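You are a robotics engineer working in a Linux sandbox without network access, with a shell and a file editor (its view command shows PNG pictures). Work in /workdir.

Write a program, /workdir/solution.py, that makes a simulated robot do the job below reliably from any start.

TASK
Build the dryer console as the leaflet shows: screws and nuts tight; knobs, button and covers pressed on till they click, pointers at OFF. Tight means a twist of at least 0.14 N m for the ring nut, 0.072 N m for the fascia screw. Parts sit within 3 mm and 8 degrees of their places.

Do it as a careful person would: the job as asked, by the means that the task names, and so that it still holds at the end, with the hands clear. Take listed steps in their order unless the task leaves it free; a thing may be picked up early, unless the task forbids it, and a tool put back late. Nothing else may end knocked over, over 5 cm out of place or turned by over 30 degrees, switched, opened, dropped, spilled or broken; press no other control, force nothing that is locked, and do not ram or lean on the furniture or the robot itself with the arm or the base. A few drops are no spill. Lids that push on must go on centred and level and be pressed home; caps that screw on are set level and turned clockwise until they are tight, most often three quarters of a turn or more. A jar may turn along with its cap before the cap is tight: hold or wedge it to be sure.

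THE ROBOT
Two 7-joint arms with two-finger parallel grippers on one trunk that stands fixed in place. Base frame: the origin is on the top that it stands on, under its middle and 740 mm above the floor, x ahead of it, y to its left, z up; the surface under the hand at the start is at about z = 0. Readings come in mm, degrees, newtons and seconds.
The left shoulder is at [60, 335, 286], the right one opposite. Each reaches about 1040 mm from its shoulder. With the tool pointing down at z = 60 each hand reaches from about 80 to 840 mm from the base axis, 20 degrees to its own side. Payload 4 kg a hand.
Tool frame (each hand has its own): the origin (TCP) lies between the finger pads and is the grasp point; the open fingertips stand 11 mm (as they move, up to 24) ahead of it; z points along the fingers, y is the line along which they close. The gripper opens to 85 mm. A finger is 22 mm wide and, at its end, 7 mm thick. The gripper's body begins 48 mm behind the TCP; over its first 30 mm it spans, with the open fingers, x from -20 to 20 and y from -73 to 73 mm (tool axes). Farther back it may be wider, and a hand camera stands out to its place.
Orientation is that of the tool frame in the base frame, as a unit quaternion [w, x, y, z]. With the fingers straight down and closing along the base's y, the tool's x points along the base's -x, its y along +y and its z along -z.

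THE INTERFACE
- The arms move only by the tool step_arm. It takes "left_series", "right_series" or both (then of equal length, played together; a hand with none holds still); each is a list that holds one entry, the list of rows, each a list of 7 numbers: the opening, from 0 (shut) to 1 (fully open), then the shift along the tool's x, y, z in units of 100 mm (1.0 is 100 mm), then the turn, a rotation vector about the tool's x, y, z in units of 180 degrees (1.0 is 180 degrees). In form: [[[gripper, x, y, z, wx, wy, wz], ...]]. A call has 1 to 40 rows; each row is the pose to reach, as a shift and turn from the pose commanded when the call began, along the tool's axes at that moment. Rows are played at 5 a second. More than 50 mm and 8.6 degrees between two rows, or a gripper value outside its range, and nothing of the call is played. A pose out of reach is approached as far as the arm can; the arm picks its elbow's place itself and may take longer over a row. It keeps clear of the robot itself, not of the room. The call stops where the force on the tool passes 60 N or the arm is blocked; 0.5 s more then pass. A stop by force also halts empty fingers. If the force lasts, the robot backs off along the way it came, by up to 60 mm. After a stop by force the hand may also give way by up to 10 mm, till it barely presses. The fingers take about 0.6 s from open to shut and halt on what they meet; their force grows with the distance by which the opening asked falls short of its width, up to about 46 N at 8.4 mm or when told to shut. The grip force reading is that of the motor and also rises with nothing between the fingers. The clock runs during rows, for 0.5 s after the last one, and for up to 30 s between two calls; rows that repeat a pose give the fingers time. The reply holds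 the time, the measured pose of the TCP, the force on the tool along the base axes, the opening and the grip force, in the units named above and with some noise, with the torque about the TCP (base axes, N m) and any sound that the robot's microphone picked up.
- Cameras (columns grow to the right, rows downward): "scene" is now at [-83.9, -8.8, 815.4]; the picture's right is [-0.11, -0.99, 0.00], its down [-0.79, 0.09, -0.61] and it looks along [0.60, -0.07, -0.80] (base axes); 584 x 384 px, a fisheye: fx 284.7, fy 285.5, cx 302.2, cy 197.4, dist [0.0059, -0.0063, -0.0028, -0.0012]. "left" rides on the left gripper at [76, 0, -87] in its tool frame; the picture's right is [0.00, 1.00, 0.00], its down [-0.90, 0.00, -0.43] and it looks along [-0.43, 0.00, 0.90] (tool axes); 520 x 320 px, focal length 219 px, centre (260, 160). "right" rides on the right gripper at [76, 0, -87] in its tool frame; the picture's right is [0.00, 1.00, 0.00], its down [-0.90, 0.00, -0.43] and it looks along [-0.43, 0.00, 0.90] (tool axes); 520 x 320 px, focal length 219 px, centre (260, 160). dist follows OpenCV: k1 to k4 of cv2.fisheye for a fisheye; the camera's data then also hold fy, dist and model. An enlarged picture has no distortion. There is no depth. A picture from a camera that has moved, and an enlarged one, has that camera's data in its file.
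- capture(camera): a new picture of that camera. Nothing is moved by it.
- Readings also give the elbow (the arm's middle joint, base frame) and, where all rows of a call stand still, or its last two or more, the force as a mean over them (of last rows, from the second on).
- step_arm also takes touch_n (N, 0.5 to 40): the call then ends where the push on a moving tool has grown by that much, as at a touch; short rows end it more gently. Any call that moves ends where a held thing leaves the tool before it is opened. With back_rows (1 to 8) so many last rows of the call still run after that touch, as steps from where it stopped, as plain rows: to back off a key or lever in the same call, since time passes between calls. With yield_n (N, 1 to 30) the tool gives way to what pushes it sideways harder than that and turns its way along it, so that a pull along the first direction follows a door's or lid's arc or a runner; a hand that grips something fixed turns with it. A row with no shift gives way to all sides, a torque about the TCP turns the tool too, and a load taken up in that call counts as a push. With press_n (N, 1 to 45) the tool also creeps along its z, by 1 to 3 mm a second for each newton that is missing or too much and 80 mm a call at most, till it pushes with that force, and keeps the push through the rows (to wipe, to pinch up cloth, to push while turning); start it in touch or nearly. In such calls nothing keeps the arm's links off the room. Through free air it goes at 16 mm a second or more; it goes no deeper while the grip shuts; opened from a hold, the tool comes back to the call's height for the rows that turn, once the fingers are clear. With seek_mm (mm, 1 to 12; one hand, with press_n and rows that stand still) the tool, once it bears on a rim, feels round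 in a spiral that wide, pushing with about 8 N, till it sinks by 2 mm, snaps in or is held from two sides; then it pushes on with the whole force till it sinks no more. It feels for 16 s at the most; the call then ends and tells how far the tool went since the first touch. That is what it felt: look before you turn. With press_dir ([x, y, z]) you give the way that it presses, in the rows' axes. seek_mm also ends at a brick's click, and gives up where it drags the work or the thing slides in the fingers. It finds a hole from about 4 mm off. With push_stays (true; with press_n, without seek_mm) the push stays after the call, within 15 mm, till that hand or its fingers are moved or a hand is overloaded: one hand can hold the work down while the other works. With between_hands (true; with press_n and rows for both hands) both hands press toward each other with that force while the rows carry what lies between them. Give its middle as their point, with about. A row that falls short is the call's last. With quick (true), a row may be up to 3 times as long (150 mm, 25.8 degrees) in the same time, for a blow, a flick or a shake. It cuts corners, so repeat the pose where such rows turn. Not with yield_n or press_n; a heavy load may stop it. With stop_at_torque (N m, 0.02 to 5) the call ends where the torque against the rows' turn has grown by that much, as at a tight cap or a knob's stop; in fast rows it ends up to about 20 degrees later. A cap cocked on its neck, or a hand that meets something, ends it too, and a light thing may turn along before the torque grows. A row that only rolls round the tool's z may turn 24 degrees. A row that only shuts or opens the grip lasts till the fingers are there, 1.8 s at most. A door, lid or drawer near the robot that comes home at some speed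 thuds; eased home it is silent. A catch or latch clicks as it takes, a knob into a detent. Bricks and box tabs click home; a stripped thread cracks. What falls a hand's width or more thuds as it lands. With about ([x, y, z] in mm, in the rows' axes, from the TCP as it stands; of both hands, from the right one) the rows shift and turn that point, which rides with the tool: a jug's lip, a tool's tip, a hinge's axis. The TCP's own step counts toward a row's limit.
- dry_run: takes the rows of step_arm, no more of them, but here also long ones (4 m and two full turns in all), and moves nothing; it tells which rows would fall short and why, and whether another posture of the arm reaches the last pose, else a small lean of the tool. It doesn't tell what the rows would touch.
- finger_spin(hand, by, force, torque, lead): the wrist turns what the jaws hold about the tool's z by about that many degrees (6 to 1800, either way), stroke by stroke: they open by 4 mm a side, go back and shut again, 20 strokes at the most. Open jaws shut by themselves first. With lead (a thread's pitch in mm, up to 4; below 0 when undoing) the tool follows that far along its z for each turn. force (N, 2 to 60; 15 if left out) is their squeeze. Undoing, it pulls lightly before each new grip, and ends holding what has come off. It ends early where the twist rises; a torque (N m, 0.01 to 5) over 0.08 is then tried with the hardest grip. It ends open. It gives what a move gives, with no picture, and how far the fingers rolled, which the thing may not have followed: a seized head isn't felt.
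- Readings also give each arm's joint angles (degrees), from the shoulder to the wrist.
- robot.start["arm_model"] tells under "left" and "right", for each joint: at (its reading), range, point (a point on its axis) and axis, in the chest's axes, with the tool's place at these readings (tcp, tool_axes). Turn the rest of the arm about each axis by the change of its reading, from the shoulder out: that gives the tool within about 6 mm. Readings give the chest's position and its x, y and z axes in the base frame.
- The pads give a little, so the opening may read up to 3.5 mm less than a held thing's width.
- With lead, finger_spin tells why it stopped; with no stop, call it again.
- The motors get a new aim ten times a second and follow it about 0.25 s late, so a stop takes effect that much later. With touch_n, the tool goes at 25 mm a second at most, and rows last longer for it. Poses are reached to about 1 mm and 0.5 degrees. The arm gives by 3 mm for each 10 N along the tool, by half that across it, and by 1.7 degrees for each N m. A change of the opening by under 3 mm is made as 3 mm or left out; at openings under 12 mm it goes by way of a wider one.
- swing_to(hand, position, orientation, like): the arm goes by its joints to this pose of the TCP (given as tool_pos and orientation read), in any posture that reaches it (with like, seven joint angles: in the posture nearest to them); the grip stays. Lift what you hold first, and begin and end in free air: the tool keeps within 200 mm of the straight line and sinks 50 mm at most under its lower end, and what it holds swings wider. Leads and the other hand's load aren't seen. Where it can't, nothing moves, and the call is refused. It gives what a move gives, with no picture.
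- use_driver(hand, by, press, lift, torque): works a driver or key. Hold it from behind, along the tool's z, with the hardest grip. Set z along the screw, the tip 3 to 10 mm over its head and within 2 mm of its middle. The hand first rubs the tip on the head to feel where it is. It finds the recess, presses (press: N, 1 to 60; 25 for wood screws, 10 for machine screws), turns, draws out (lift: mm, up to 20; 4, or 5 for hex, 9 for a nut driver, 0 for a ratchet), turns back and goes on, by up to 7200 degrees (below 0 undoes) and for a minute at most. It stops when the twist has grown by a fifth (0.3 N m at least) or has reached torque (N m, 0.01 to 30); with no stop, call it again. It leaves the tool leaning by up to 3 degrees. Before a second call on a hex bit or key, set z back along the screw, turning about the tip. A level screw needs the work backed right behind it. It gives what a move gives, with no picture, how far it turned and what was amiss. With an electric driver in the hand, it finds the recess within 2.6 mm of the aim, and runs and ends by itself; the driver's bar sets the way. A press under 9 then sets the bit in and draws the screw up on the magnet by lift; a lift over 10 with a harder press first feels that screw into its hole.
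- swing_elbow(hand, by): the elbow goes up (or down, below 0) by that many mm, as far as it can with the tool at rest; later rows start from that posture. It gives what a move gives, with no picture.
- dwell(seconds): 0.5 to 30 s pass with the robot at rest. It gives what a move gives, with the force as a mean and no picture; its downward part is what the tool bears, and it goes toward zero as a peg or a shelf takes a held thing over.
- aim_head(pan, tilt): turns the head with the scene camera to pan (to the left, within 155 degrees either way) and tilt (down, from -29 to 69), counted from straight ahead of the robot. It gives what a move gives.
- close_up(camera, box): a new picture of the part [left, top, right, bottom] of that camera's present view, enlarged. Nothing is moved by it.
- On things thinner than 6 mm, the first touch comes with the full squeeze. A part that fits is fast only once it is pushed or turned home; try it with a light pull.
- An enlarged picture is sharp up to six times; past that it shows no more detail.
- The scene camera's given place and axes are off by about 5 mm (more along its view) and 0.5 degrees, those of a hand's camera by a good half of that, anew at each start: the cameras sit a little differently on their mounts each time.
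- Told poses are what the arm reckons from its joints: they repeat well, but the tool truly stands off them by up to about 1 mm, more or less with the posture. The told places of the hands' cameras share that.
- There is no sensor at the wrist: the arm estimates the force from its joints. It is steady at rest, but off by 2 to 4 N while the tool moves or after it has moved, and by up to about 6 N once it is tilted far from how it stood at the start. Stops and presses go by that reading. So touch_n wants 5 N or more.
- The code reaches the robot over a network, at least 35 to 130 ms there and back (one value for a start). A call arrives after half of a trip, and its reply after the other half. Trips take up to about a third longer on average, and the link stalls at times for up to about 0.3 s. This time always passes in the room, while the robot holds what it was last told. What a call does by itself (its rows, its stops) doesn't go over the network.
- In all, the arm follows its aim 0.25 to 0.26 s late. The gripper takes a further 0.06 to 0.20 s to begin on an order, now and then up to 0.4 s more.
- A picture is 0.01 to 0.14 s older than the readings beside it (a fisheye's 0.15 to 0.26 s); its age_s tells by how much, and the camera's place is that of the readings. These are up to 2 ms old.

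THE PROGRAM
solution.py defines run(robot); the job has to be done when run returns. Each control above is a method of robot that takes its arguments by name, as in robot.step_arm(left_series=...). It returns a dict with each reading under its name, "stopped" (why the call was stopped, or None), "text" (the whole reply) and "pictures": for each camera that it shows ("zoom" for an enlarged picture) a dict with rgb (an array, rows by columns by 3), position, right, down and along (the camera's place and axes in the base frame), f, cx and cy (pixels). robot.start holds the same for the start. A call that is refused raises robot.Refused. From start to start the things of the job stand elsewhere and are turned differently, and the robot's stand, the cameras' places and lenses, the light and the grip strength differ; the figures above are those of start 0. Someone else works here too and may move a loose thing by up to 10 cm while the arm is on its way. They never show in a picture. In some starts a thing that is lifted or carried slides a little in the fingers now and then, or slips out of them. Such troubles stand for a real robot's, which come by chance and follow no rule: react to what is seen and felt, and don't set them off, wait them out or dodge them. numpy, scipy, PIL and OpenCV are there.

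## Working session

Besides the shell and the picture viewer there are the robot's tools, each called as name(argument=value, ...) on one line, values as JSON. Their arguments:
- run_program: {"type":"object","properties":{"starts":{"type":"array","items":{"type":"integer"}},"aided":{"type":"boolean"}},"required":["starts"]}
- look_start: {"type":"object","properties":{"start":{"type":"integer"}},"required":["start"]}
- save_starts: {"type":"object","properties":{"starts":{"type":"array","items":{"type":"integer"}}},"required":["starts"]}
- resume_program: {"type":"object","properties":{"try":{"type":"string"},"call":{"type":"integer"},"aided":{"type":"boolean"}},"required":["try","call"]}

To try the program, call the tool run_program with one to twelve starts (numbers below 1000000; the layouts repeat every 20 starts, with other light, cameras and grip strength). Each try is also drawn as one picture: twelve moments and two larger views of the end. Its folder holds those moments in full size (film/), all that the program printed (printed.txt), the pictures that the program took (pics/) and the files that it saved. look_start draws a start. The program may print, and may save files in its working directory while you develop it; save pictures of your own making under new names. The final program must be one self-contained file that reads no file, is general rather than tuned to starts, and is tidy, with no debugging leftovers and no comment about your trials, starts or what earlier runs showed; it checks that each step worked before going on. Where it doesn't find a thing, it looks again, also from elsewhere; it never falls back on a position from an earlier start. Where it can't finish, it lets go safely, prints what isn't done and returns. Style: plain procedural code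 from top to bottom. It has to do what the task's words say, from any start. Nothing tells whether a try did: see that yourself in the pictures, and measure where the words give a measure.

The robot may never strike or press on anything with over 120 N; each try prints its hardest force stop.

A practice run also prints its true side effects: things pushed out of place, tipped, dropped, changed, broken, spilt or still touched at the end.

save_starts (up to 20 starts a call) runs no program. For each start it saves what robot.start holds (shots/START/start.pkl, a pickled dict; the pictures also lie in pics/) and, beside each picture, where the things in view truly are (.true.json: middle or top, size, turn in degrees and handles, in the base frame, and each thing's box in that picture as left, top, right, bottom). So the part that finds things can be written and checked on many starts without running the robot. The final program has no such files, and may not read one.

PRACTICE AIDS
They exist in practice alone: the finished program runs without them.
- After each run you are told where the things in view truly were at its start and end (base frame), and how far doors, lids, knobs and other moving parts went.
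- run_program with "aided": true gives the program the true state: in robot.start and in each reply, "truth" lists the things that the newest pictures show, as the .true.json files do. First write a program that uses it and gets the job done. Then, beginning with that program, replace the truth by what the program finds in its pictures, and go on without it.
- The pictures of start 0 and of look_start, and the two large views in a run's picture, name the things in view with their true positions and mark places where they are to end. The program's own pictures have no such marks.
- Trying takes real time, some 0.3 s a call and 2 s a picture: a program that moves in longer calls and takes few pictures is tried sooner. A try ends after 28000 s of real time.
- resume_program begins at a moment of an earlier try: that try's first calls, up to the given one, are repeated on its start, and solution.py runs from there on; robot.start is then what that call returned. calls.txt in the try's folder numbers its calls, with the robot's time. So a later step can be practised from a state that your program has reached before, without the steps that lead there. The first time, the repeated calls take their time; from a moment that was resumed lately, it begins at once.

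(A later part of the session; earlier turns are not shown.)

```bash
cd /workdir && cat src/e_search.py src/f_world.py
```

```text
# ---------------------------------------------------------------- finding things

# Bounds on red over green, blue over green, and brightness over that of the whole picture.
COLOURS = {"white": (.9, 1.22, .78, 1.08, 1.05, 9), "blue": (0, .97, 1.12, 9, 0, 9), "green": (0, .95, 0, .86, 0, 9),
           "orange": (1.2, 1.9, 0, .78, .7, 9), "red": (1.7, 99, .5, 1.3, 0, 9), "dark": (.85, 1.28, .76, 1.2, 0, .85),
           "grey": (.88, 1.22, .78, 1.12, .65, 9), "cream": (.97, 1.26, .7, .97, .9, 9)}


def coloured(rgb, colour, light=None):
    r, g, b = np.moveaxis(rgb.astype(np.float32) + 1, -1, 0)
    low, high = COLOURS[colour][0::2], COLOURS[colour][1::2]
    values = [r / g, b / g] + ([(r + g + b) / 3 / light] if light else [])
    return np.all([(value > lo) & (value < hi) for value, lo, hi in zip(values, low, high)], axis=0)


def light_of(view):
    return float(np.median(view["rgb"][:int(.6 * len(view["rgb"]))], axis=(0, 1)).mean())


def colour_share(view, shape, pose, light=None):
    dabs = carry(pose, shape["dabs"])
    dabs = dabs[in_sight(view, dabs)]
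    return float(coloured(sample(view["rgb"], project(view, dabs)[None]), shape["colour"], light).mean()) if len(dabs) else 0.


def on_plane(view, pixels, z):
    rays = np.c_[(np.array(pixels, float) - view["centre"]) / view["f"], np.ones(len(pixels))] @ view["camera"][:3, :3].T
    eye = view["camera"][:3, 3]
    return eye + rays * ((z - eye[2]) / np.minimum(rays[:, 2], -.2))[:, None]


def from_above(view, z, cell):
    """What the view shows of the level z, as a map: its points, colours and edges, and where it is seen."""
    key = z, cell, len(view["covers"])
    if key not in view["fields"]:
        h, w = view["rgb"].shape[:2]
        corners = on_plane(view, [(0, 0), (w, 0), (0, h), (w, h)], z)[:, :2]
        low, high = np.maximum(corners.min(0), WORK_AREA[0]), np.minimum(corners.max(0), WORK_AREA[1])
        x, y = np.meshgrid(*(np.arange(a, max(b, a + 9 * cell), cell) for a, b in zip(low, high)))
        points = np.dstack([x, y, np.full_like(x, z)])
        coarse = points[1::3, 1::3]
        seen = in_sight(view, coarse.reshape(-1, 3), 2).reshape(coarse.shape[:2]).astype(np.uint8)
        seen = cv2.erode(cv2.resize(seen, x.shape[::-1], interpolation=cv2.INTER_NEAREST), np.ones((3, 3)))
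        pixels, density = project(view, points), cell * scale_at(view, shift(*points.mean((0, 1))))
        image = cv2.GaussianBlur(view["image"], (0, 0), .35 * density) if density > 1.5 else view["image"]
        field = spread(edge_field(sample(image, pixels)) * seen[..., None], 1.1)
        view["fields"][key] = points, sample(view["rgb"], pixels), field, seen > 0
    return view["fields"][key]


def stamp(points, values, cell, radius):
    """Points with their values, laid into a square kernel."""
    kernel = np.zeros((2 * radius + 1, 2 * radius + 1), np.float32)
    column, row = (np.round(points[:, :2] / cell).astype(int) + radius).T
    np.add.at(kernel, (row, column), values / len(points))
    return kernel


def candidates(view, shape, foot, count):
    """The level poses at which a shape's edges and colour best fit the view."""
    cell = shape["cell"]
    points, rgb, field, seen = from_above(view, foot + shape["face"], cell)
    edges = shape["edges"][(abs(shape["edges"][:, 2] - shape["face"]) < 3) & (abs(shape["edges"][:, 5]) < .5)]
    radius = int(shape["size"] / cell) + 3
    paint = (coloured(rgb, shape["colour"], light_of(view)) & seen).astype(np.float32) if shape["colour"] else None
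    if paint is not None and cv2.blur(paint, (7, 7)).max() < .4:
        return []
    best, best_yaw = np.full(points.shape[:2], -1., np.float32), np.zeros(points.shape[:2])
    for yaw in np.arange(0, max(shape["period"], 1), np.degrees(1.6 * cell / shape["size"])) if shape["period"] else [0.]:
        places, normals = carry(turn(z=yaw), edges[:, :3]), -doubled(carry(turn(z=yaw), edges[:, 3:]))
        score = sum(cv2.filter2D(field[..., i], -1, stamp(places, normals[:, i], cell, radius), borderType=cv2.BORDER_CONSTANT)
                    for i in (0, 1))
        if paint is not None:
            dabs = stamp(carry(turn(z=yaw), shape["dabs"]), np.ones(len(shape["dabs"])), cell, radius)
            score *= .2 + .8 * cv2.filter2D(paint, -1, dabs, borderType=cv2.BORDER_CONSTANT)
        best_yaw[score > best] = yaw
        best = np.maximum(best, score)
    poses = []
    while len(poses) < count and best.max() > .12:
        row, column = np.unravel_index(best.argmax(), best.shape)
        poses.append(upright([*points[row, column, :2], foot], 90 + wrap(best_yaw[row, column] - 90, shape["period"] or 1)))
        cv2.circle(best, (int(column), int(row)), int(min(shape["size"] / 2, 12) / cell), -1., -1)
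    return poses


def tab_share(view, name, pose):
    """How much of a switch's brass key tab shows where the pose puts it."""
    dabs = np.array([(x, TAB_Y[name] + y, 16.3) for x in (-4, 0, 4) for y in (0, 1.5)])
    shown = ~hidden(dabs, carry(inverse(pose), view["camera"][:3, 3]), SHAPES[name]) & in_sight(view, carry(pose, dabs))
    r, g, b = sample(view["rgb"], project(view, carry(pose, dabs))[None])[0].T + 1.
    return float(np.where(shown, (b < .55 * g) & (r > g) & (r < 1.8 * g), .35).mean())


def pointer_angle(view, pose):
    """The angle from a knob's y to the white bar on its top."""
    angles, radii = np.meshgrid(np.radians(np.arange(360.)), np.arange(5, 12.5, .5))
    spots = np.dstack([-radii * np.sin(angles), radii * np.cos(angles), 26 + 0 * radii])
    light = np.median(sample(view["image"], project(view, carry(pose, spots))).sum(2), axis=0)
    near = abs(wrap(np.arange(360.) - light.argmax())) < 25
    weights = np.maximum(light - (light.max() + np.median(light)) / 2, 0) * near
    return np.degrees(np.angle(weights @ np.exp(1j * angles[0])))


def fit_part(view, name, prior, sigma, axes=None):
    """Like fit, with the part's tab or pointer turned to where the picture shows it."""
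    pose, quality = fit(view, SHAPES[name], prior, sigma, axes)
    if name in TAB_Y:
        turns = np.arange(0, 360, SHAPES[name]["period"])
        pose = max((pose @ turn(z=yaw) for yaw in turns), key=lambda turned: tab_share(view, name, turned))
    if name == "control knob":
        pose = pose @ turn(z=pointer_angle(view, pose))
    return pose, quality


def search(view, name, foot, count=5):
    """All upright things of a name that the view shows, as (pose, match) and the best first."""
    shape, found = SHAPES[name], []
    for guess in candidates(view, shape, foot, count):
        turns = (0, 180) if name in KEYED and shape["size"] > 100 else (0,)
        pose, quality = max((fit_part(view, name, guess @ turn(z=yaw), shape["play"]) for yaw in turns), key=match_of)
        if quality > .45 and (not shape["colour"] or colour_share(view, shape, pose, light_of(view)) > .5):
            found.append((pose, quality))
    return sorted(found, key=match_of, reverse=True)


def search_leaflet(view):
    """The leaflet's stand, found by the left corner of its white foot; the outermost fit comes first."""
    points, rgb, _, seen = from_above(view, 5., 2.5)
    paper = (rgb[..., 2] > 1.35 * np.median(rgb[..., 2][seen])) & seen
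    _, labels, stats, _ = cv2.connectedComponentsWithStats(cv2.morphologyEx(paper.astype(np.uint8), cv2.MORPH_OPEN, np.ones((2, 2))))
    found = []
    for label in 1 + np.argsort(-stats[1:, cv2.CC_STAT_AREA])[:5]:
        spots = points[labels == label]
        corner = spots[(spots @ [1, .6, 0]).argmax()] * [1, 1, 0]
        for yaw in range(70, 111, 10):
            found.append(fit(view, SHAPES["leaflet"], upright(corner, yaw), [4, 4, .5, .3, .1, 4]))
    return sorted((result for result in found if result[1] > .75), key=lambda result: -result[0][:3, 3] @ [1, .6, 0])


def specks(view, count):
    """The places where something of a screw's size stands out from what is round it."""
    points, rgb, _, seen = from_above(view, TRAY_Z, 1.)
    ground = cv2.medianBlur(rgb, 21)
    bare = seen & (ground[..., 0] > .9 * ground[..., 1]) & (ground.mean(2) > .4 * light_of(view))
    contrast = np.linalg.norm(np.sqrt(rgb.astype(np.float32)) - np.sqrt(ground.astype(np.float32)), axis=2)
    contrast = cv2.GaussianBlur(contrast * cv2.erode(bare.astype(np.uint8), np.ones((3, 3))), (0, 0), 2.5)
    steps = ring(13, 0, step=3.)[:13, :2].round().astype(int)
    lines = [np.minimum(np.roll(contrast, step, (0, 1)), np.roll(contrast, -step, (0, 1))) for step in steps]
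    score = contrast - 1.3 * np.max(lines, axis=0)
    places = []
    while len(places) < count and score.max() > .5:
        row, column = np.unravel_index(score.argmax(), score.shape)
        places.append(points[row, column])
        cv2.circle(score, (int(column), int(row)), 9, 0., -1)
    return places


def fit_lying_screw(view, point, level):
    """The best fit of a screw that lies at a point, whichever way it points."""
    fits = []
    for yaw in range(0, 360, 30):
        axes = upright([*point[:2], level], yaw)
        fits.append(fit(view, SHAPES["fascia screw"], axes @ shift(x=-3) @ LYING_SCREW, [2, 2, .5, .01, 1, 10], axes))
    return max(fits, key=match_of)


# ---------------------------------------------------------------- what stands where

def things(but=None):
    """Pose and shape of all that has been seen."""
    return [(pose, SHAPES[name]) for name, pose in PLACE.items()] + \
           [(part["pose"], SHAPES[part["name"]]) for part in LOOSE if part is not but and part["match"] > .55]


def add_to_housing(name, seat):
    """From now on the part counts as a piece of the housing."""
    housing, part, (x, y, z) = SHAPES["housing"], SHAPES[name], seat[:3, 3]
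    edges = housing["edges"]
    if name == "fascia":
        edges = edges[(abs(edges[:, :3]) > [222, 29, FASCIA_Z - .5]).any(1)]
    housing["edges"] = np.vstack([edges, part["edges"] + [x, y, z, 0, 0, 0]])
    housing["blocks"] += [np.add(block, [x, x, y, y, z, z]) for block in part["blocks"]]
    housing["drums"] += [np.add(drum, [x, y, 0, z, z]) for drum in part["drums"]]
    WANTED[name] -= 1


def lies_on(name, point, hx, hy):
    return name in PLACE and (abs(carry(inverse(PLACE[name]), point)[:2]) < [hx, hy]).all()


def level_at(point):
    """The height of the surface under a point."""
    if lies_on("housing", point, 230, 36):
        return RIM_Z if WANTED["fascia"] else FASCIA_Z
    return TRAY_Z if any(lies_on(tray, point, *SHAPES[tray]["extent"]) for tray in TRAYS.values()) else 0.


def clearance(points, obstacles):
    """How far the nearest of the points stays from the obstacles, 20 mm at most."""
    least = 20.
    for pose, shape in obstacles:
        local = carry(inverse(pose @ shape["rest"]), points)
        local = local[np.linalg.norm(local[:, :2], axis=1) < 1.5 * shape["size"] + 20]
        if not len(local):
            continue
        for block in shape["blocks"]:
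            least = min(least, np.maximum(block[0::2] - local, local - block[1::2]).max(1).min())
        for x, y, r, _, top in shape["drums"]:
            least = min(least, np.maximum(np.linalg.norm(local[:, :2] - [x, y], axis=1) - r, local[:, 2] - top).min())
    return least


def middle_of(name, pose):
    return carry(pose, [0, 0, SHAPES[name]["face"] * .6])


def remember(name, pose, quality):
    """Notes a loose part, unless something that matches better stands in its place."""
    rivals = [part for part in LOOSE if np.linalg.norm(middle_of(part["name"], part["pose"]) - middle_of(name, pose))
              < min(SHAPES[name]["size"], SHAPES[part["name"]]["size"], 25) * .8 + 2]
    if all(part["name"] == name or part["match"] < quality for part in rivals):
        for part in rivals:
            forget(part)
        LOOSE.append(dict(name=name, pose=pose, match=quality))


def forget(part):
    LOOSE[:] = [other for other in LOOSE if other is not part]


def set_fixture(name, pose):
    """Notes where a large thing stands; what lies on the housing goes along with it."""
    for part in LOOSE if name == "housing" else []:
        if lies_on(name, part["pose"][:3, 3], 230, 36):
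            part["pose"] = pose @ inverse(PLACE[name]) @ part["pose"]
    PLACE[name] = pose


def levelled(pose, z):
    return upright([*pose[:2, 3], z], yaw_of(pose))


def note_fixture(view, name):
    """Checks that a large thing is still where it was, or else searches the view for it."""
    if name in PLACE and fit(view, SHAPES[name], PLACE[name], [2, 2, 1, .2, .2, .4])[1] > .45:
        return
    for pose, quality in search_leaflet(view) if name == "leaflet" else search(view, name, 0., 2):
        side = carry(inverse(PLACE["housing"]), pose[:3, 3])[0] if "housing" in PLACE else 0
        if quality > .5 and {TRAYS["left"]: side > 0, TRAYS["right"]: side < 0}.get(name, True):
            return set_fixture(name, levelled(pose, 0.))


def note_parts(robot, hand, view):
    """Searches a wide view for the parts that are still wanted."""
    view["covers"] += [(pose, SHAPES[name]) for name, pose in PLACE.items()]
    if "housing" in PLACE:
        view["covers"].append((PLACE["housing"], solid([(-230, 230, -36, 36, 0, FASCIA_Z)])))
    for name, count in WANTED.items():
        if count and name != "fascia screw":
            for pose, quality in search(view, name, REST_Z if name == "fascia" else TRAY_Z, count + 2)[::-1]:
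                if name != "fascia" and tilt_of(pose) < 2.5:
                    pose = levelled(pose, level_at(pose[:3, 3]))
                remember(name, pose, quality)
    for pose, quality in search(view, "post", TRAY_Z, 6) if hand == "left" else []:
        if level_at(pose[:3, 3]) == TRAY_Z:
            remember("post", pose, quality)
    if WANTED["fascia screw"] and hand == "left":
        view["covers"] += things()
        for point in specks(view, 8):
            pose, quality = fit_lying_screw(snap(robot, hand, point, 6.), point, level_at(point))
            if quality > .5:
                remember("fascia screw", pose, quality)
```

```bash
cd /workdir && cat src/g_travel.py src/h_handle.py
```

```text
# ---------------------------------------------------------------- getting about and looking round

LEVELS = (115., 200., 310.)     # heights of the TCP for going from place to place
VIEWPOINTS = (("right", 520, -330), ("right", 590, -540), ("left", 340, 100), ("left", 560, 130), ("left", 380, -20),
              ("right", 600, -150), ("left", 620, 270), ("right", 420, -580), ("left", 380, 240), ("right", 560, -680))


def holding(hand):
    return GRIP[hand] == 0 and opening(hand) > 3


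def route(hand, goal, level):
    """Poses that lead up to a level, across and down to the goal; a hand that lies far over stands up in between."""
    ends = []
    for pose in (tool(hand), goal):
        terms = hand_terms(hand, pose)
        point = [*terms[:2], max(terms[2], level)]
        ends.append([hand_pose(point, terms[3], terms[4:])] + [hand_pose(point, terms[3])] * int(tilt_of(pose @ DOWN) > 35))
    return ends[0] + ends[1][::-1] + [goal]


def room_beside_leaflet(hand, poses, width):
    if "leaflet" not in PLACE:
        return 20.
    points = [carry(hand_pose(t[:3], t[3], t[4:]), hand_points(width)) for t in path_through(hand, poses, 20.)]
    return clearance(np.vstack(points), [(PLACE["leaflet"], SHAPES["leaflet"])])


def arrived(hand, goal):
    return np.linalg.norm(tool(hand)[:3, 3] - goal[:3, 3]) < 5 and angle_between(tool(hand), goal) < 3


def travel(robot, hand, goal, grip=None):
    """Goes to a pose in free air, over the work and clear of the leaflet and the other hand."""
    other, side = "right" if hand == "left" else "left", -SIDE[hand]
    if side * (tool(other)[1, 3] - goal[1, 3]) < 300:
        travel(robot, other, hand_pose((470, side * max(400, side * goal[1, 3] + 400), 240), 180))
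    poses, width = [goal], GRIP[hand] if grip is None else grip
    if apart(tool(hand), goal) > 12 or angle_between(tool(hand), goal) > 30:
        routes = (route(hand, goal, level) for level in LEVELS)
        poses = max(routes, key=lambda way: min(room_beside_leaflet(hand, [tool(hand), *way], width), 12))
    move(robot, hand, *poses, grip=grip)
    if not arrived(hand, goal):
        move(robot, hand, goal)
    if not arrived(hand, goal):
        raise Mishap(f"the {hand} hand didn't get there")


def survey(robot, hand, x, y):
    """Looks round from high up and notes all that is seen."""
    travel(robot, hand, hand_pose((x, y, 310 if x < 540 else 250), 180, (0, -10)), None if holding(hand) else 85)
    view = panorama(robot, hand)
    for name in ["housing", TRAYS[hand]] + ["leaflet"] * (hand == "left" and x < 400):
        note_fixture(view, name)
    if not holding(hand):
        note_parts(robot, hand, view)


def viewpoint_for(point):
    """A hand and a place within its reach from which a point is well seen."""
    hand = "left" if point[1] > -60 else "right"
    way = np.array([max(point[0] - 40, 340), point[1]]) - SHOULDER[hand][:2]
    return hand, *(SHOULDER[hand][:2] + way * min(1, 620 / np.linalg.norm(way)))


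def find(robot, name):
    """The part of that name to go on with: one that is on the console already, or else the one seen best."""
    viewpoints = [viewpoint_for(point) for point in LOST] + list(VIEWPOINTS)
    LOST.clear()
    for viewpoint in viewpoints + [None]:
        parts = [part for part in LOOSE if part["name"] == name and (part["match"] > .55 or viewpoint is None)]
        if parts:
            return max(parts, key=lambda part: part["match"] + (level_at(part["pose"][:3, 3]) > TRAY_Z))
        if viewpoint:
            survey(robot, *viewpoint)
    raise Trouble(f"no {name} is to be seen")


def look(robot, hand, point, field):
    """An enlarged picture that shows at least so many mm round a point."""
    distance = np.linalg.norm(carry(inverse(tool(hand) @ MOUNT[hand]["true"]), point))
    return snap(robot, hand, point, float(np.clip(.6 * distance / field, 1.2, 6)))


def see_housing(view, point):
    """Measures the housing where it is near a point. Returns whether it was seen."""
    prior = levelled(PLACE["housing"], 0.)
    for sigma in ([1.5, 1.5, .7, .2, .1, .3], [5, 5, .7, .2, .1, 1.5]):
        pose, quality = fit(view, SHAPES["housing"], prior, sigma, upright(point, yaw_of(prior)))
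        if quality > .45:
            PLACE["housing"] = pose
            return True
    return False


def see_part(robot, hand, part, fitter=fit_part):
    """Takes a close look at a part, and at the console if it is on that, and notes how they stand."""
    name, shape = part["name"], SHAPES[part["name"]]
    middle = middle_of(name, part["pose"])
    on_console = lies_on("housing", middle, 230, 36)
    view = look(robot, hand, middle, min(shape["size"] + 18 + 12 * on_console, 110))
    covers = view["covers"]
    if on_console:
        before, view["covers"] = PLACE["housing"], covers + [(part["pose"], shape)]
        if see_housing(view, middle):
            part["pose"] = PLACE["housing"] @ inverse(before) @ part["pose"]
    view["covers"] = covers + things(but=part)
    axes = upright(part["pose"][:3, 3], yaw_of(part["pose"]))
    spin = np.degrees(.8 / shape["size"]) if shape["period"] or tilt_of(part["pose"]) > 45 else .01
    results = [fitter(view, name, part["pose"], [1.5, 1.5, .3, .3, .3, spin], axes)]
    if results[0][1] < .65:
        pose, quality = fitter(view, name, part["pose"], [4, 4, 3, 3, 3, 3 * spin], axes)
        results.append((pose, quality - .05))
    part["pose"], quality = max(results, key=match_of)
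    part["match"] = max(quality, .6)
    if quality < .45:
        lose(part, middle)
        raise Mishap("it isn't where it was")


def lose(part, point):
    forget(part)
    LOST.append(point)


def see_held(view, name, held):
    """The pose of a held part in the tool frame; it may have slid or swung between the pads."""
    axes = view["tool"] @ shift(z=tip_length(HANDLING[name]["width"]) - 5)
    for sigma in ([1.5, .15, .7, .3, 2, .3], [4, .15, 4, .3, 8, .3]):
        pose, quality = fit(view, SHAPES[name], view["tool"] @ held, sigma, axes)
        if quality > .5:
            return inverse(view["tool"]) @ pose
    return held


# ---------------------------------------------------------------- choosing a grip

LEANS = (0, 12, -12, 24, -24)
STAGE_X = (75, 140, 108, 25)    # places on the fascia where one hand can leave a part for the other


def lying(part):
    return tilt_of(part["pose"]) > 45


def handling(part):
    return SCREW_ON_ITS_SIDE if lying(part) else HANDLING[part["name"]]


def grips(how, aside, lean):
    """The poses that a part can have in the tool frame."""
    tips = how["tips"] + 7 * abs(np.sin(np.radians(lean)))
    grasp = DOWN @ shift(x=aside) @ turn(y=lean) @ shift(z=-tip_length(how["width"]))
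    return [inverse(how["base"] @ shift(z=tips) @ turn(z=yaw) @ grasp) for yaw in how["yaws"]]


def squared(name, target, held):
    """The target, turned as far as the part allows so that the fingers close along the console."""
    if name in KEYED or tilt_of(target) > 45 or tilt_of(inverse(held) @ DOWN) > 45:
        return target
    return target @ turn(z=90 - yaw_of(inverse(held) @ DOWN))


def choices(part, seat):
    """Where on the housing a part can go next, the best first, with the heights of mouth and stop there."""
    how, seats = handling(part), [seat]
    if lying(part):
        seats = [shift(x, 0, seat[2, 3]) @ turn(z=bearing([x, 0]) + yaw) for x in {SCREW_X, seat[0, 3]} for yaw in range(-50, 51, 10)]
    stages = [shift(x, 0, FASCIA_Z) @ inverse(how["base"]) for x in STAGE_X]
    if WANTED["fascia"] or (level_at(part["pose"][:3, 3]) == FASCIA_Z and not lying(part)):
        stages = []
    return [(seats, how["mouth"], how["stop"])] + [([stage], 2., 0.) for stage in stages]


def room_at(pose, width, floor, obstacles):
    """The hand's clearance at a pose; the floor that its fingertips work on doesn't count."""
    points = carry(pose, hand_points(width))
    near = np.linalg.norm(points[:, :2] - pose[:2, 3], axis=1) < 70
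    points[near, 2] = np.maximum(points[near, 2], floor + 5)
    return clearance(points, obstacles)


def rate(part, way, strict):
    """The cost of a way to take a part and set it down; not a number if it can't be done so."""
    hand, width = way["hand"], handling(part)["width"]
    pick = part["pose"] @ inverse(way["held"])
    place = raised(PLACE["housing"] @ way["target"] @ inverse(way["held"]), way["stop"])
    if not all(in_reach(hand, pose) and (awkwardness(hand, pose) < 130 or lying(part) or not strict) for pose in (pick, place)):
        return np.nan
    stands_up = tilt_of(place @ DOWN) > 45
    if stands_up and not (tilt_of(place @ DOWN) < 80 and way["held"][0, 3] < -15.5 and way["target"][0, 3] * SIDE[hand] > 0):
        return np.nan
    rooms = [room_at(pick, way["width"], level_at(part["pose"][:3, 3]), things(but=part)),
             room_at(place, width + 8, level_at(place[:3, 3]) * (not WANTED["fascia"]), things(but=part)) + 2 * (not stands_up)]
    stretch = sum(np.linalg.norm(pose[:2, 3] - SHOULDER[hand][:2]) for pose in (pick, place))
    cost = awkwardness(hand, pick) + awkwardness(hand, place) / 2 + stretch / 2 - 15 * np.minimum(rooms, 9).sum()
    return cost if min(rooms) > (2.5 if strict else .5) else np.nan


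def plan(part, seat, whim):
    """The best way to take a part toward its seat. whim varies the choice from try to try."""
    how = handling(part)
    for lean, strict, (targets, mouth, stop), gap, aside in product(LEANS, (True, False), choices(part, seat), (6, 3), how["asides"]):
        ways = [dict(hand=hand, held=held, width=how["width"] + 2 * gap, target=squared(part["name"], target, held), mouth=mouth, stop=stop)
                for hand, held, target in product(HANDS, grips(how, aside, lean), targets)]
        costs = np.array([rate(part, way, strict) for way in ways])
        if not np.isnan(costs).all():
            return ways[np.nanargmin(costs + np.random.default_rng(whim).normal(0, 60 * (whim > 0), len(ways)))]
    lose(part, part["pose"][:3, 3])
    raise Mishap("no grip on it is free")


# ---------------------------------------------------------------- taking and setting down

def approach(robot, part, seat, whim):
    """Brings a hand over a part and looks at it from there. Returns the way to take it."""
    way = plan(part, seat, whim)
    for _ in range(3):
        travel(robot, way["hand"], raised(part["pose"] @ inverse(way["held"]), 45), way["width"])
        see_part(robot, way["hand"], part)
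        if tilt_of(part["pose"]) < 2.5:
            part["pose"] = levelled(part["pose"], part["pose"][2, 3])
        way = plan(part, seat, whim)
        hover = raised(part["pose"] @ inverse(way["held"]), 45)
        if apart(tool(way["hand"]), hover) < 12 and angle_between(tool(way["hand"]), hover) < 30:
            return way
    raise Mishap("its pose isn't clear")


def feel_down(robot, hand, goal, beyond=0.):
    """Goes gently down to a pose or somewhat beyond. Returns how far above that pose the hand ends."""
    move(robot, hand, raised(goal, -beyond), touch_n=7)
    return tool(hand)[2, 3] - goal[2, 3]


def take(robot, part, way):
    """Grips a part. Returns its pose in the tool frame."""
    hand, how = way["hand"], handling(part)
    grasp = part["pose"] @ inverse(way["held"])
    on_floor = lying(part) or part["name"] == "ring nut"
    move(robot, hand, raised(grasp, min(SHAPES[part["name"]]["face"] - how["tips"] + 6, 20)), grip=way["width"])
    if feel_down(robot, hand, grasp, 3.5 * on_floor) > 3:
        raise Mishap("the fingers came down on something")
    if on_floor:
        move(robot, hand, raised(tool(hand), 1.))
    if not -4.5 < set_grip(robot, hand, 0) - how["width"] < 2:
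        set_grip(robot, hand, way["width"])
        raise Mishap("the fingers didn't close on it")
    held = way["held"].copy()
    held[[0, 2], 3] = (inverse(tool(hand)) @ part["pose"])[[0, 2], 3]
    return held


def line_up(robot, hand, name, held, target, heights):
    """Brings a held part down over its target, looking at both on the way. Returns its pose in the tool frame."""
    for attempt in range(3):
        travel(robot, hand, raised(PLACE["housing"] @ target @ inverse(held), heights[0]))
        for height in heights:
            if height < heights[0] and feel_down(robot, hand, raised(PLACE["housing"] @ target @ inverse(held), height)) > 2.5:
                break
            point = carry(PLACE["housing"] @ target, [0, 0, height + 5])
            view = look(robot, hand, point, min(SHAPES[name]["size"] + 30, 110))
            held = see_held(view, name, held)
            view["covers"].append((view["tool"] @ held, SHAPES[name]))
            if not see_housing(view, point) and (name != "fascia" or height == heights[-1]):
                break
        else:
            return held
        survey(robot, hand, *viewpoint_for(point)[1:] if attempt else (tool(hand)[0, 3] - 40, tool(hand)[1, 3]))
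    raise Mishap("it can't be lined up")


def lower(robot, hand, goal, clear):
    """Lowers a part to its goal; where it catches, it is tried a little to each side."""
    tries = [(0, 0, 0)] + [(r * np.cos(a), r * np.sin(a), r * np.sin(2.4 * a))
                           for r in (1.2, 2.2) for a in np.radians([0, 180, 90, 270, 45, 225, 135, 315])]
    for x, y, yaw in tries:
        aim = shift(x, y) @ shift(*goal[:3, 3]) @ turn(z=yaw) @ shift(*-goal[:3, 3]) @ goal
        move(robot, hand, raised(aim, clear))
        gap = feel_down(robot, hand, aim, 3.)
        if gap < 2.2:
            return
        clear = gap + 2.5
        move(robot, hand, raised(tool(hand), 2.5))
    raise Mishap("it doesn't go into its place")


def release(robot, hand, name):
    set_grip(robot, hand, opening(hand) + 8, 2)
    move(robot, hand, raised(tool(hand), 45))


def bring(robot, part, seat, whim):
    """Takes a part and sets it on its seat, or on a place from which it can go there next."""
    name, way = part["name"], approach(robot, part, seat, whim)
    hand, target, mouth, stop, origin = way["hand"], way["target"], way["mouth"], way["stop"], part["pose"]
    held = take(robot, part, way)
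    try:
        held = line_up(robot, hand, name, held, target, (mouth + 24, mouth + 4))
        lower(robot, hand, raised(PLACE["housing"] @ target @ inverse(held), stop), mouth - stop + 2.5)
    except Mishap:
        lose(part, tool(hand)[:3, 3])
        if holding(hand):
            travel(robot, hand, raised(origin @ inverse(held), 40))
            feel_down(robot, hand, origin @ inverse(held), 6.)
            release(robot, hand, name)
            LOST[-1] = origin[:3, 3]
        raise
    release(robot, hand, name)
    part["pose"] = raised(PLACE["housing"] @ target, stop)
    see_part(robot, hand, part, lambda view, name, *rest: fit(view, SHAPES[name], *rest))


def is_on(part, seat):
    """Whether a part stands on its seat, as far down as it goes by itself."""
    name, offset = part["name"], inverse(PLACE["housing"] @ seat) @ part["pose"]
    true_turn = abs(wrap(yaw_of(offset), 360 if name in KEYED else SHAPES[name]["period"] or 1)) < 7
    return np.linalg.norm(offset[:2, 3]) < 2.5 and offset[2, 3] < HANDLING[name]["stop"] + 3 and tilt_of(offset) < 7 and true_turn


# ---------------------------------------------------------------- making parts fast

def hand_over(robot, part, height, width):
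    """Brings the nearest hand that reaches a part over it. Returns that hand."""
    point = carry(part["pose"], [0, 0, height + tip_length(width)])
    hands = [hand for hand in HANDS if in_reach(hand, hand_pose(point, 180))]
    if not hands:
        raise Trouble(f"the {part['name']} is out of reach")
    hand = min(hands, key=lambda hand: apart(tool(hand), part["pose"]))
    travel(robot, hand, hand_pose(point, yaw_of(PLACE["housing"]) + 90), width)
    return hand


def tighten(robot, part, seat):
    """Turns a screw or nut with the fingertips until the twist says that it is tight and it is seen to be down."""
    name, width = part["name"], HANDLING[part["name"]]["width"]
    torque, pitch = {"fascia screw": (.1, .8), "ring nut": (.2, 1.)}[name]
    tight = False
    for _ in range(8):
        hand = hand_over(robot, part, 45, width + 12)
        see_part(robot, hand, part)
        if not is_on(part, seat):
            raise Mishap("it has left its seat")
        if tight:
            return
        grasp = hand_pose([*part["pose"][:2, 3], FASCIA_Z + tip_length(width)], yaw_of(PLACE["housing"]) + 90)
        move(robot, hand, raised(grasp, 14))
        if feel_down(robot, hand, grasp, 4.) > 3:
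            raise Mishap("the fingers came down on something")
        move(robot, hand, raised(tool(hand), 1.))
        for _ in range(5):
            reply = note(robot.finger_spin(hand=hand, by=1800, force=15, torque=torque, lead=pitch))
            GRIP[hand] = opening(hand)
            if reply["stopped"]:
                break
        tight = "twist" in (reply["stopped"] or "")
        part["pose"] = PLACE["housing"] @ seat
    raise Mishap("it doesn't get tight")


def press(robot, part, seat):
    """Pushes a part on with the shut fingertips until it clicks."""
    top = {"control knob": 26., "start button": 13., "end cover": 22.}[part["name"]]
    hand = hand_over(robot, part, top + 25, 0)
    home = hand_pose(carry(PLACE["housing"] @ seat, [0, 0, top + tip_length(0)]), yaw_of(PLACE["housing"]) + 90)
    move(robot, hand, raised(home, 10))
    touch = feel_down(robot, hand, home, 3.)
    clicked = False
    for depth in np.arange(2, 24, 2):
        reply = move(robot, hand, raised(home, touch - depth), rest=1)
        clicked = "snap" in str(reply.get("heard"))
        if clicked or reply["stopped"] or READINGS[hand + "_force"][2] > 48:
            break
    move(robot, hand, raised(home, 8), step=4.)
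    down = clicked or feel_down(robot, hand, home, 3.) < 1.2
    move(robot, hand, raised(home, 35), grip=50)
    part["pose"] = PLACE["housing"] @ seat
    see_part(robot, hand, part)
    if not (down and is_on(part, seat)):
        raise Mishap("it hasn't clicked on")
```

```bash
cd /workdir && cat src/i_job.py src/z_dev.py; cat /tmp/sc.py; cat tools/lg.sh tools/vv.sh; cat tools/sv.py
```

```text
# ---------------------------------------------------------------- the job

# The leaflet's steps: each part with its seat on the housing.
STEPS = [(name, shift(x, 0, FLOOR_Z)) for name, x in SEAT_X.items()] + [("fascia", shift(z=RIM_Z))] \
    + [("fascia screw", shift(x, 0, 27.5)) for x in (-SCREW_X, SCREW_X)] \
    + [("ring nut", shift(SEAT_X[name], 0, FASCIA_Z)) for name in ROTARY] \
    + [("start button", shift(SEAT_X["start switch"], 0, 40.5))] \
    + [("control knob", shift(SEAT_X[name], 0, 40.)) for name in ROTARY] \
    + [("end cover", shift(x, 0, 26.)) for x in (-SCREW_X, SCREW_X)]
FASTENING = {"fascia screw": tighten, "ring nut": tighten, "start button": press, "control knob": press, "end cover": press}


def prepare(robot):
    """Readies both arms and their cameras, and finds the housing, the trays and the leaflet."""
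    note(robot.start)
    for name, _ in STEPS:
        WANTED[name] = WANTED.get(name, 0) + 1
    for hand, point in (("left", (500, 330, 280)), ("right", (520, -330, 310))):
        GRIP[hand] = 85.
        mount_as_told(robot, hand)
        unfold(robot, hand, hand_pose(point, 180, (0, -10)))
        calibrate(robot, hand)
    for count, viewpoint in enumerate(VIEWPOINTS, 1):
        survey(robot, *viewpoint)
        if count >= 4 and "housing" in PLACE and "leaflet" in PLACE:
            return
    raise Trouble("the housing or the leaflet's stand isn't to be seen")


def back_off(robot):
    """Takes both hands up from the work."""
    for hand in HANDS:
        if tool(hand)[2, 3] < LEVELS[0]:
            move(robot, hand, raised(tool(hand), LEVELS[0] - tool(hand)[2, 3]))


def install(robot, name, seat):
    """Fits one part, and goes at it again where an attempt goes wrong."""
    mishaps = 0
    for _ in range(12):
        try:
            part = find(robot, name)
            if not is_on(part, seat):
                bring(robot, part, seat, mishaps)
            if is_on(part, seat):
                if name in FASTENING:
                    FASTENING[name](robot, part, seat)
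                forget(part)
                return add_to_housing(name, seat)
        except Mishap as mishap:
            print(f"{name}: {mishap}; trying again")
            mishaps += 1
            back_off(robot)
    raise Trouble(f"the {name} can't be fitted")


def run(robot):
    done = 0
    try:
        prepare(robot)
        for name, seat in STEPS:
            install(robot, name, seat)
            done += 1
        print("The console is built.")
    except (Trouble, Mishap, robot.Refused) as trouble:
        print(f"Stopped: {trouble}. Not done: {', '.join(name for name, _ in STEPS[done:])}.")
    back_off(robot)


# ================================================================ development only
import pickle as _pickle, time as _time, sys as _sys, traceback as _tb
np.set_printoptions(precision=2, suppress=True, linewidth=170)
_LOG = open("log.txt", "a")
_R = [None]
def say(*a):
    print(*a, file=_LOG, flush=True)
class Logged:
    def __init__(self, robot):
        self._r, self.start, self.Refused, self.n, self.t0, self.t = robot, robot.start, robot.Refused, 0, _time.time(), 0
        _R[0] = self
    def __getattr__(self, name):
        def call(**k):
            self.n += 1
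            try:
                r = getattr(self._r, name)(**k)
            except self.Refused as e:
                say(self.n, name, "REFUSED", e); raise
            h = k.get("hand") or k.get("camera") or ("left" if "left_series" in k else "right")
            opt = {a: b for a, b in k.items() if not a.endswith("_series") and a not in ("hand", "position", "orientation", "like", "camera")}
            f = _sys._getframe(1); who = []
            while f and len(who) < 2:
                if f.f_code.co_name not in ("play", "move", "call", "set_grip", "<lambda>", "snap", "look", "_w"): who.append(f.f_code.co_name)
                f = f.f_back
            if h + "_tool_pos" in r:
                self.t = r['time']
                extra = [f"{a}:{b}" for a, b in r.items() if not a.startswith(("left_", "right_", "chest", "head pan")) and "joints allow" not in a and a not in ("text", "time", "stopped", "truth", "pictures") and not a.startswith("stopped")]
                say(self.n, f"t={r['time']} rt={_time.time() - self.t0:.0f}", "<".join(who), name, h[0], len(k[h + "_series"][0]) if h + "_series" in k else "", opt or "", r[h + "_tool_pos"], "F", r[h + "_force"], "w", r[h + "_grip_width"], r[h + "_finger_force"], "j", [round(j) for j in r[h + "_joint angles"]], ("STOP " + r["stopped"][:150]) if r["stopped"] else "", *extra)
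            return r
        return call
def keep(name, thing):
    def strip(t):
        if isinstance(t, dict): return {k: strip(v) for k, v in t.items() if k not in ("image", "fields", "drawn")}
        if isinstance(t, (list, tuple)): return type(t)(strip(v) for v in t)
        return t
    _pickle.dump(strip(thing), open(name + ".pkl", "wb"))
_NAMES = {id(s): n for n, s in SHAPES.items()}
_fit0, _count = fit, [0]
def fit(view, shape, prior, sigma, axes=None):
    pose, q = _fit0(view, shape, prior, sigma, axes)
    who = _sys._getframe(1).f_code.co_name
    if view["rgb"].shape[1] < 600 and who != "fit_lying_screw":
        _tag(view)
        name = _NAMES.get(id(shape), "?")
        a = prior if axes is None else axes
        say("   fit", view["tag"], name, f"q={q:.2f}", as_vector(pose).round(1), "d", as_vector(inverse(a) @ pose @ inverse(prior) @ a).round(1), "W" * (max(sigma[:3]) > 3))
        colour = (0, 255, 255) if max(sigma[:3]) > 3 else (255, 0, 0)
        for p in visible_edges(view, shape, pose)[1]:
            cv2.circle(view["drawn"], tuple(int(x) for x in ((p - .5) * 16).round()), 8, colour, -1, cv2.LINE_AA, 4)
        cv2.imwrite(view["tag"] + ".jpg", view["drawn"][..., ::-1])
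        view["fits"].append((name, prior, sigma, axes, pose, q, list(view["covers"]), shape if name == "housing" else None))
        keep(view["tag"], view)
    return pose, q
def _tag(view):
    if "tag" not in view:
        _count[0] += 1; view["tag"] = f"v{_count[0]:03d}"; view["drawn"] = view["rgb"].copy(); view["fits"] = []
        cv2.putText(view["drawn"], str(_count[0]), (4, 22), 0, .8, (255, 255, 0), 2)
_fls0 = fit_lying_screw
def fit_lying_screw(view, point, level):
    pose, q = _fls0(view, point, level); _tag(view)
    say("   speck", view["tag"], point.round(0), f"q={q:.2f}", as_vector(pose).round(1))
    for p in visible_edges(view, SHAPES["fascia screw"], pose)[1]:
        cv2.circle(view["drawn"], tuple(int(x) for x in ((p - .5) * 16).round()), 8, (255, 0, 0), -1, cv2.LINE_AA, 4)
    cv2.imwrite(view["tag"] + ".jpg", view["drawn"][..., ::-1]); view["point"] = point; keep(view["tag"], view)
    return pose, q
_pan0, _pans = panorama, [0]
def panorama(robot, hand):
    v = _pan0(robot, hand); _pans[0] += 1
    keep(f"p{_pans[0]:02d}", v); cv2.imwrite(f"p{_pans[0]:02d}.jpg", v["rgb"][..., ::-1]); return v
_survey0 = survey
def survey(robot, hand, x, y):
    _survey0(robot, hand, x, y)
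    say(f"   SURVEY p{_pans[0]:02d}", {k[:7]: as_vector(p)[[0, 1, 5]].round(0).tolist() for k, p in PLACE.items()}, [(p["name"][:9], *p["pose"][:2, 3].round().astype(int).tolist(), round(p["match"], 2)) for p in LOOSE])
_plan0 = plan
def plan(part, seat, whim):
    t = _time.process_time(); w = _plan0(part, seat, whim)
    say("   plan", w["hand"], "w", w["width"], "hand", hand_terms(w["hand"], part["pose"] @ inverse(w["held"])).round(0), "target", as_vector(w["target"]).round(0), f"{_time.process_time() - t:.1f}s"); return w
_back0 = back_off
def back_off(robot):
    e = _sys.exc_info()[1]
    if e: say("!! MISHAP", e)
    _back0(robot)
_install0 = install
def _state():
    return dict(MOUNT=MOUNT, PLACE=PLACE, LOOSE=LOOSE, WANTED=WANTED, GRIP=GRIP, LOST=LOST, READINGS=READINGS, call=_R[0].n)
def install(robot, name, seat):
    k = [i for i, s in enumerate(STEPS) if s[1] is seat][0]
    keep(f"s{k:02d}", _state())
    say(f"== step {k} {name} call {_R[0].n} t={_R[0].t}")
    _install0(robot, name, seat)
def resume(robot, path, k, last=99):
    import glob
    robot = Logged(robot)
    s = _pickle.load(open(glob.glob(f"/workdir/runs/{path}*/s{k:02d}.pkl")[0], "rb"))
    MOUNT.update(s["MOUNT"]); PLACE.update(s["PLACE"]); LOOSE[:] = s["LOOSE"]; GRIP.update(s["GRIP"]); READINGS.update(s["READINGS"]); robot.n = s["call"]
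    WANTED.update(s["WANTED"])
    for name, seat in STEPS[:k]:
        add_to_housing(name, seat)
    WANTED.update(s["WANTED"])
    try:
        for name, seat in STEPS[k:last]: install(robot, name, seat)
    except Exception: say(_tb.format_exc()); print(_tb.format_exc()[-300:])
    back_off(robot)
_run0 = run
def run(robot):
    try: _run0(Logged(robot))
    except Exception: say(_tb.format_exc()); raise
import sys,time; sys.path.insert(0,'/workdir/tools')
from sv import *
def screw_outline(view,pose,z,cell,radius):
    """Distance from the outline of a screw (below 0 inside) as the camera throws it on the level z, round its middle."""
    mask=np.zeros((2*radius+1,)*2,np.uint8); middle=carry(pose,[0,0,8])[:2]
    for rings in (((1.6,0),(2.4,1.3),(2.4,10.7)),((4.45,10.7),(4.45,13.7),(3.5,14.8))):
        points=np.vstack([ring(r,h,step=1.)[:,:3] for r,h in rings])
        spots=(on_plane(view,project(view,carry(pose,points)),z)[:,:2]-middle)/cell+radius
        cv2.fillConvexPoly(mask,cv2.convexHull(np.round(spots*16).astype(np.int32)),1,shift=4)
    return cv2.GaussianBlur(cv2.distanceTransform(1-mask,cv2.DIST_L2,5)-cv2.distanceTransform(mask,cv2.DIST_L2,5)+.5,(0,0),1)*cell
def detect(view,point,level,show=False):
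    cell,radius,z=.3,45,level+3.7
    x,y=np.meshgrid(*(c+np.arange(-75,76)*cell for c in point[:2]))
    points=np.dstack([x,y,np.full_like(x,z)])
    density=scale_at(view,shift(*point))*cell
    patch=sample(cv2.GaussianBlur(view['rgb'].astype(np.float32),(0,0),max(.7,.6*density)),project(view,points))
    logs=np.log(patch+12); light=logs.mean(2); tint=cv2.GaussianBlur(logs[...,0]-logs[...,2],(0,0),1)
    busy=np.clip((cv2.morphologyEx(light,cv2.MORPH_GRADIENT,np.ones((3,3)))-.08)/.25,0,1)
    ground=np.median(tint)
    paler=np.clip((ground-tint-.1)/.1,0,1)
    bright=np.clip((light-np.median(light)-.15)/.15,0,1)
    metal=(np.maximum(np.maximum(busy,paler),bright)*(tint<.45)*(tint>-.15)).astype(np.float32)
    field=spread(edge_field(logs*40),.8)
    res=[]
    for yaw in range(0,360,10):
        pose=upright([*point[:2],level],yaw)@shift(x=-4)@LYING_SCREW
        d=screw_outline(view,pose,z,cell,radius)
        inside,outside,rim=d<0,(d>.8)&(d<3.5),abs(d)<.2
        n=np.dstack(np.gradient(d)[::-1]); n=doubled(n/(np.linalg.norm(n,axis=2,keepdims=True)+1e-9))*rim[...,None]/rim.sum()
        a=cv2.matchTemplate(metal,(inside/inside.sum()-outside/outside.sum()).astype(np.float32),cv2.TM_CCORR)
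        b=cv2.matchTemplate(field,n.astype(np.float32),cv2.TM_CCORR)
        s=a+W*b
        r,c=np.unravel_index(s.argmax(),s.shape)
        res.append((s[r,c],a[r,c],b[r,c],yaw,r+radius,c+radius))
    q,a,b,yaw,r,c=max(res); flip=max(t[0] for t in res if abs(wrap(t[3]-yaw))>60)
    base=upright([*points[r,c,:2],level],yaw)
    ends=[sample(metal,(carry(base,[(s*u,v,0) for u in (10.5,11.5,12.5,13.5) for v in (-1.5,0,1.5)])[None,:,:2]-points[0,0,:2])/cell+.5).mean() for s in (-1,1)]
    return base@shift(x=-4)@LYING_SCREW,q-.25*sum(ends),a,b,q-flip,ends
W=float(sys.argv[1]) if __name__=='__main__' else 1
if __name__=='__main__':
    R=[]; t=time.time()
    for d in sys.argv[2:]:
      for f in sorted(glob.glob(f'/workdir/runs/{d}*/v*.pkl')):
        v=pickle.load(open(f,'rb'))
        if 'point' not in v: continue
        p=v['point']; level=v.get('level',2.)
        pose,q,a,b,m,ends=detect(v,p,level); v['covers']=[]
        h=14*scale_at(v,pose)
        c=crop(v,draw(v,[(SHAPES['fascia screw'],pose,(255,0,0))]),carry(pose,[0,0,8]),h,1,130).copy(); cv2.putText(c,f'{q:.2f} m{m:.2f}',(1,12),0,.45,(0,0,255),1); cv2.putText(c,f'{a:.2f} {b:.2f} {sum(ends):.1f}',(1,126),0,.45,(0,0,255),1)
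        R.append((q,c))
    R.sort(key=lambda r:-r[0]); print(len(R),time.time()-t)
    ims=[r[1] for r in R[:84]]; ims+=[ims[0]*0]*(84-len(ims)); w=12
    cv2.imwrite('/workdir/view/a.png',np.vstack([np.hstack(ims[i:i+w]) for i in range(0,84,w)])[...,::-1])
#!/bin/bash
# lg.sh run  : short log
sed -E 's/ rt=[0-9]+//; s/ j \[[^]]*\]//; s/step_arm //; s/ +/ /g; s/\[ /[/g; s/\. / /g; s/\.\]/]/g; s/\{.touch_n.: [0-9]+\}/T/; s/([0-9]), /\1 /g' $(ls -d /workdir/runs/$1*|head -1)/log.txt | sed -E 's/STOP stopped in row [0-9]* \([a-z]* hand\): the force on the tool changed by as much as was asked[^:]*(heard|$)/TOUCH \1/' | cut -c1-${2:-190}
#!/bin/bash
# vv.sh run cols scale [numbers...] : montage of overlays
d=$(ls -d /workdir/runs/$1*|head -1); c=$2; s=$3; shift 3; rm -f /workdir/view/a.png; cd $d
if [ $# = 0 ]; then f=$(ls v*.jpg); else f=""; for n in "$@"; do f="$f $(printf v%03d.jpg $n)"; done; fi
python3 /workdir/tools/mont.py /workdir/view/a.png $c $s $f 2>&1 | tail -1
import sys,pickle,glob,json
sys.path.insert(0,'/workdir'); sys.path.insert(0,'/workdir/tools')
import numpy as np, cv2
from mont import mont
def load(n):
    return pickle.load(open(glob.glob(f'/workdir/runs/0[01][09]_start{n}/survey.pkl')[0],'rb'))
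def truth(n):
    out=[]
    for f in glob.glob(f'/workdir/shots/{n}/pics/000_*.true.json'):
        for t in json.load(open(f))['things']:
            if not any(o['name']==t['name'] and np.linalg.norm(np.array(o['centre'])-t['centre'])<2 for o in out): out.append(t)
    return out
import lib
from lib import *
def revive(v):
    v['image']=cv2.GaussianBlur(np.sqrt(v["rgb"].astype(np.float32) + 6) * 16, (0, 0), .8); v['fields']={}
    return v
def draw(view,items,scale=1):
    im=cv2.resize(view['rgb'],None,fx=scale,fy=scale,interpolation=cv2.INTER_CUBIC).copy()
    for shape,pose,col in items:
        _,px,_=visible_edges(view,shape,pose)
        for p in px: cv2.circle(im,tuple(int(x) for x in ((p*scale-.5)*16).round()),10,col,-1,cv2.LINE_AA,4)
    return im
def crop(view,im,point,half,scale=1,out=None):
    p=project(view,np.array(point,float))*scale
    c=cv2.getRectSubPix(im,(int(2*half*scale),int(2*half*scale)),(float(p[0]),float(p[1])))
    return c if out is None else cv2.resize(c,(out,out),interpolation=cv2.INTER_CUBIC)
```

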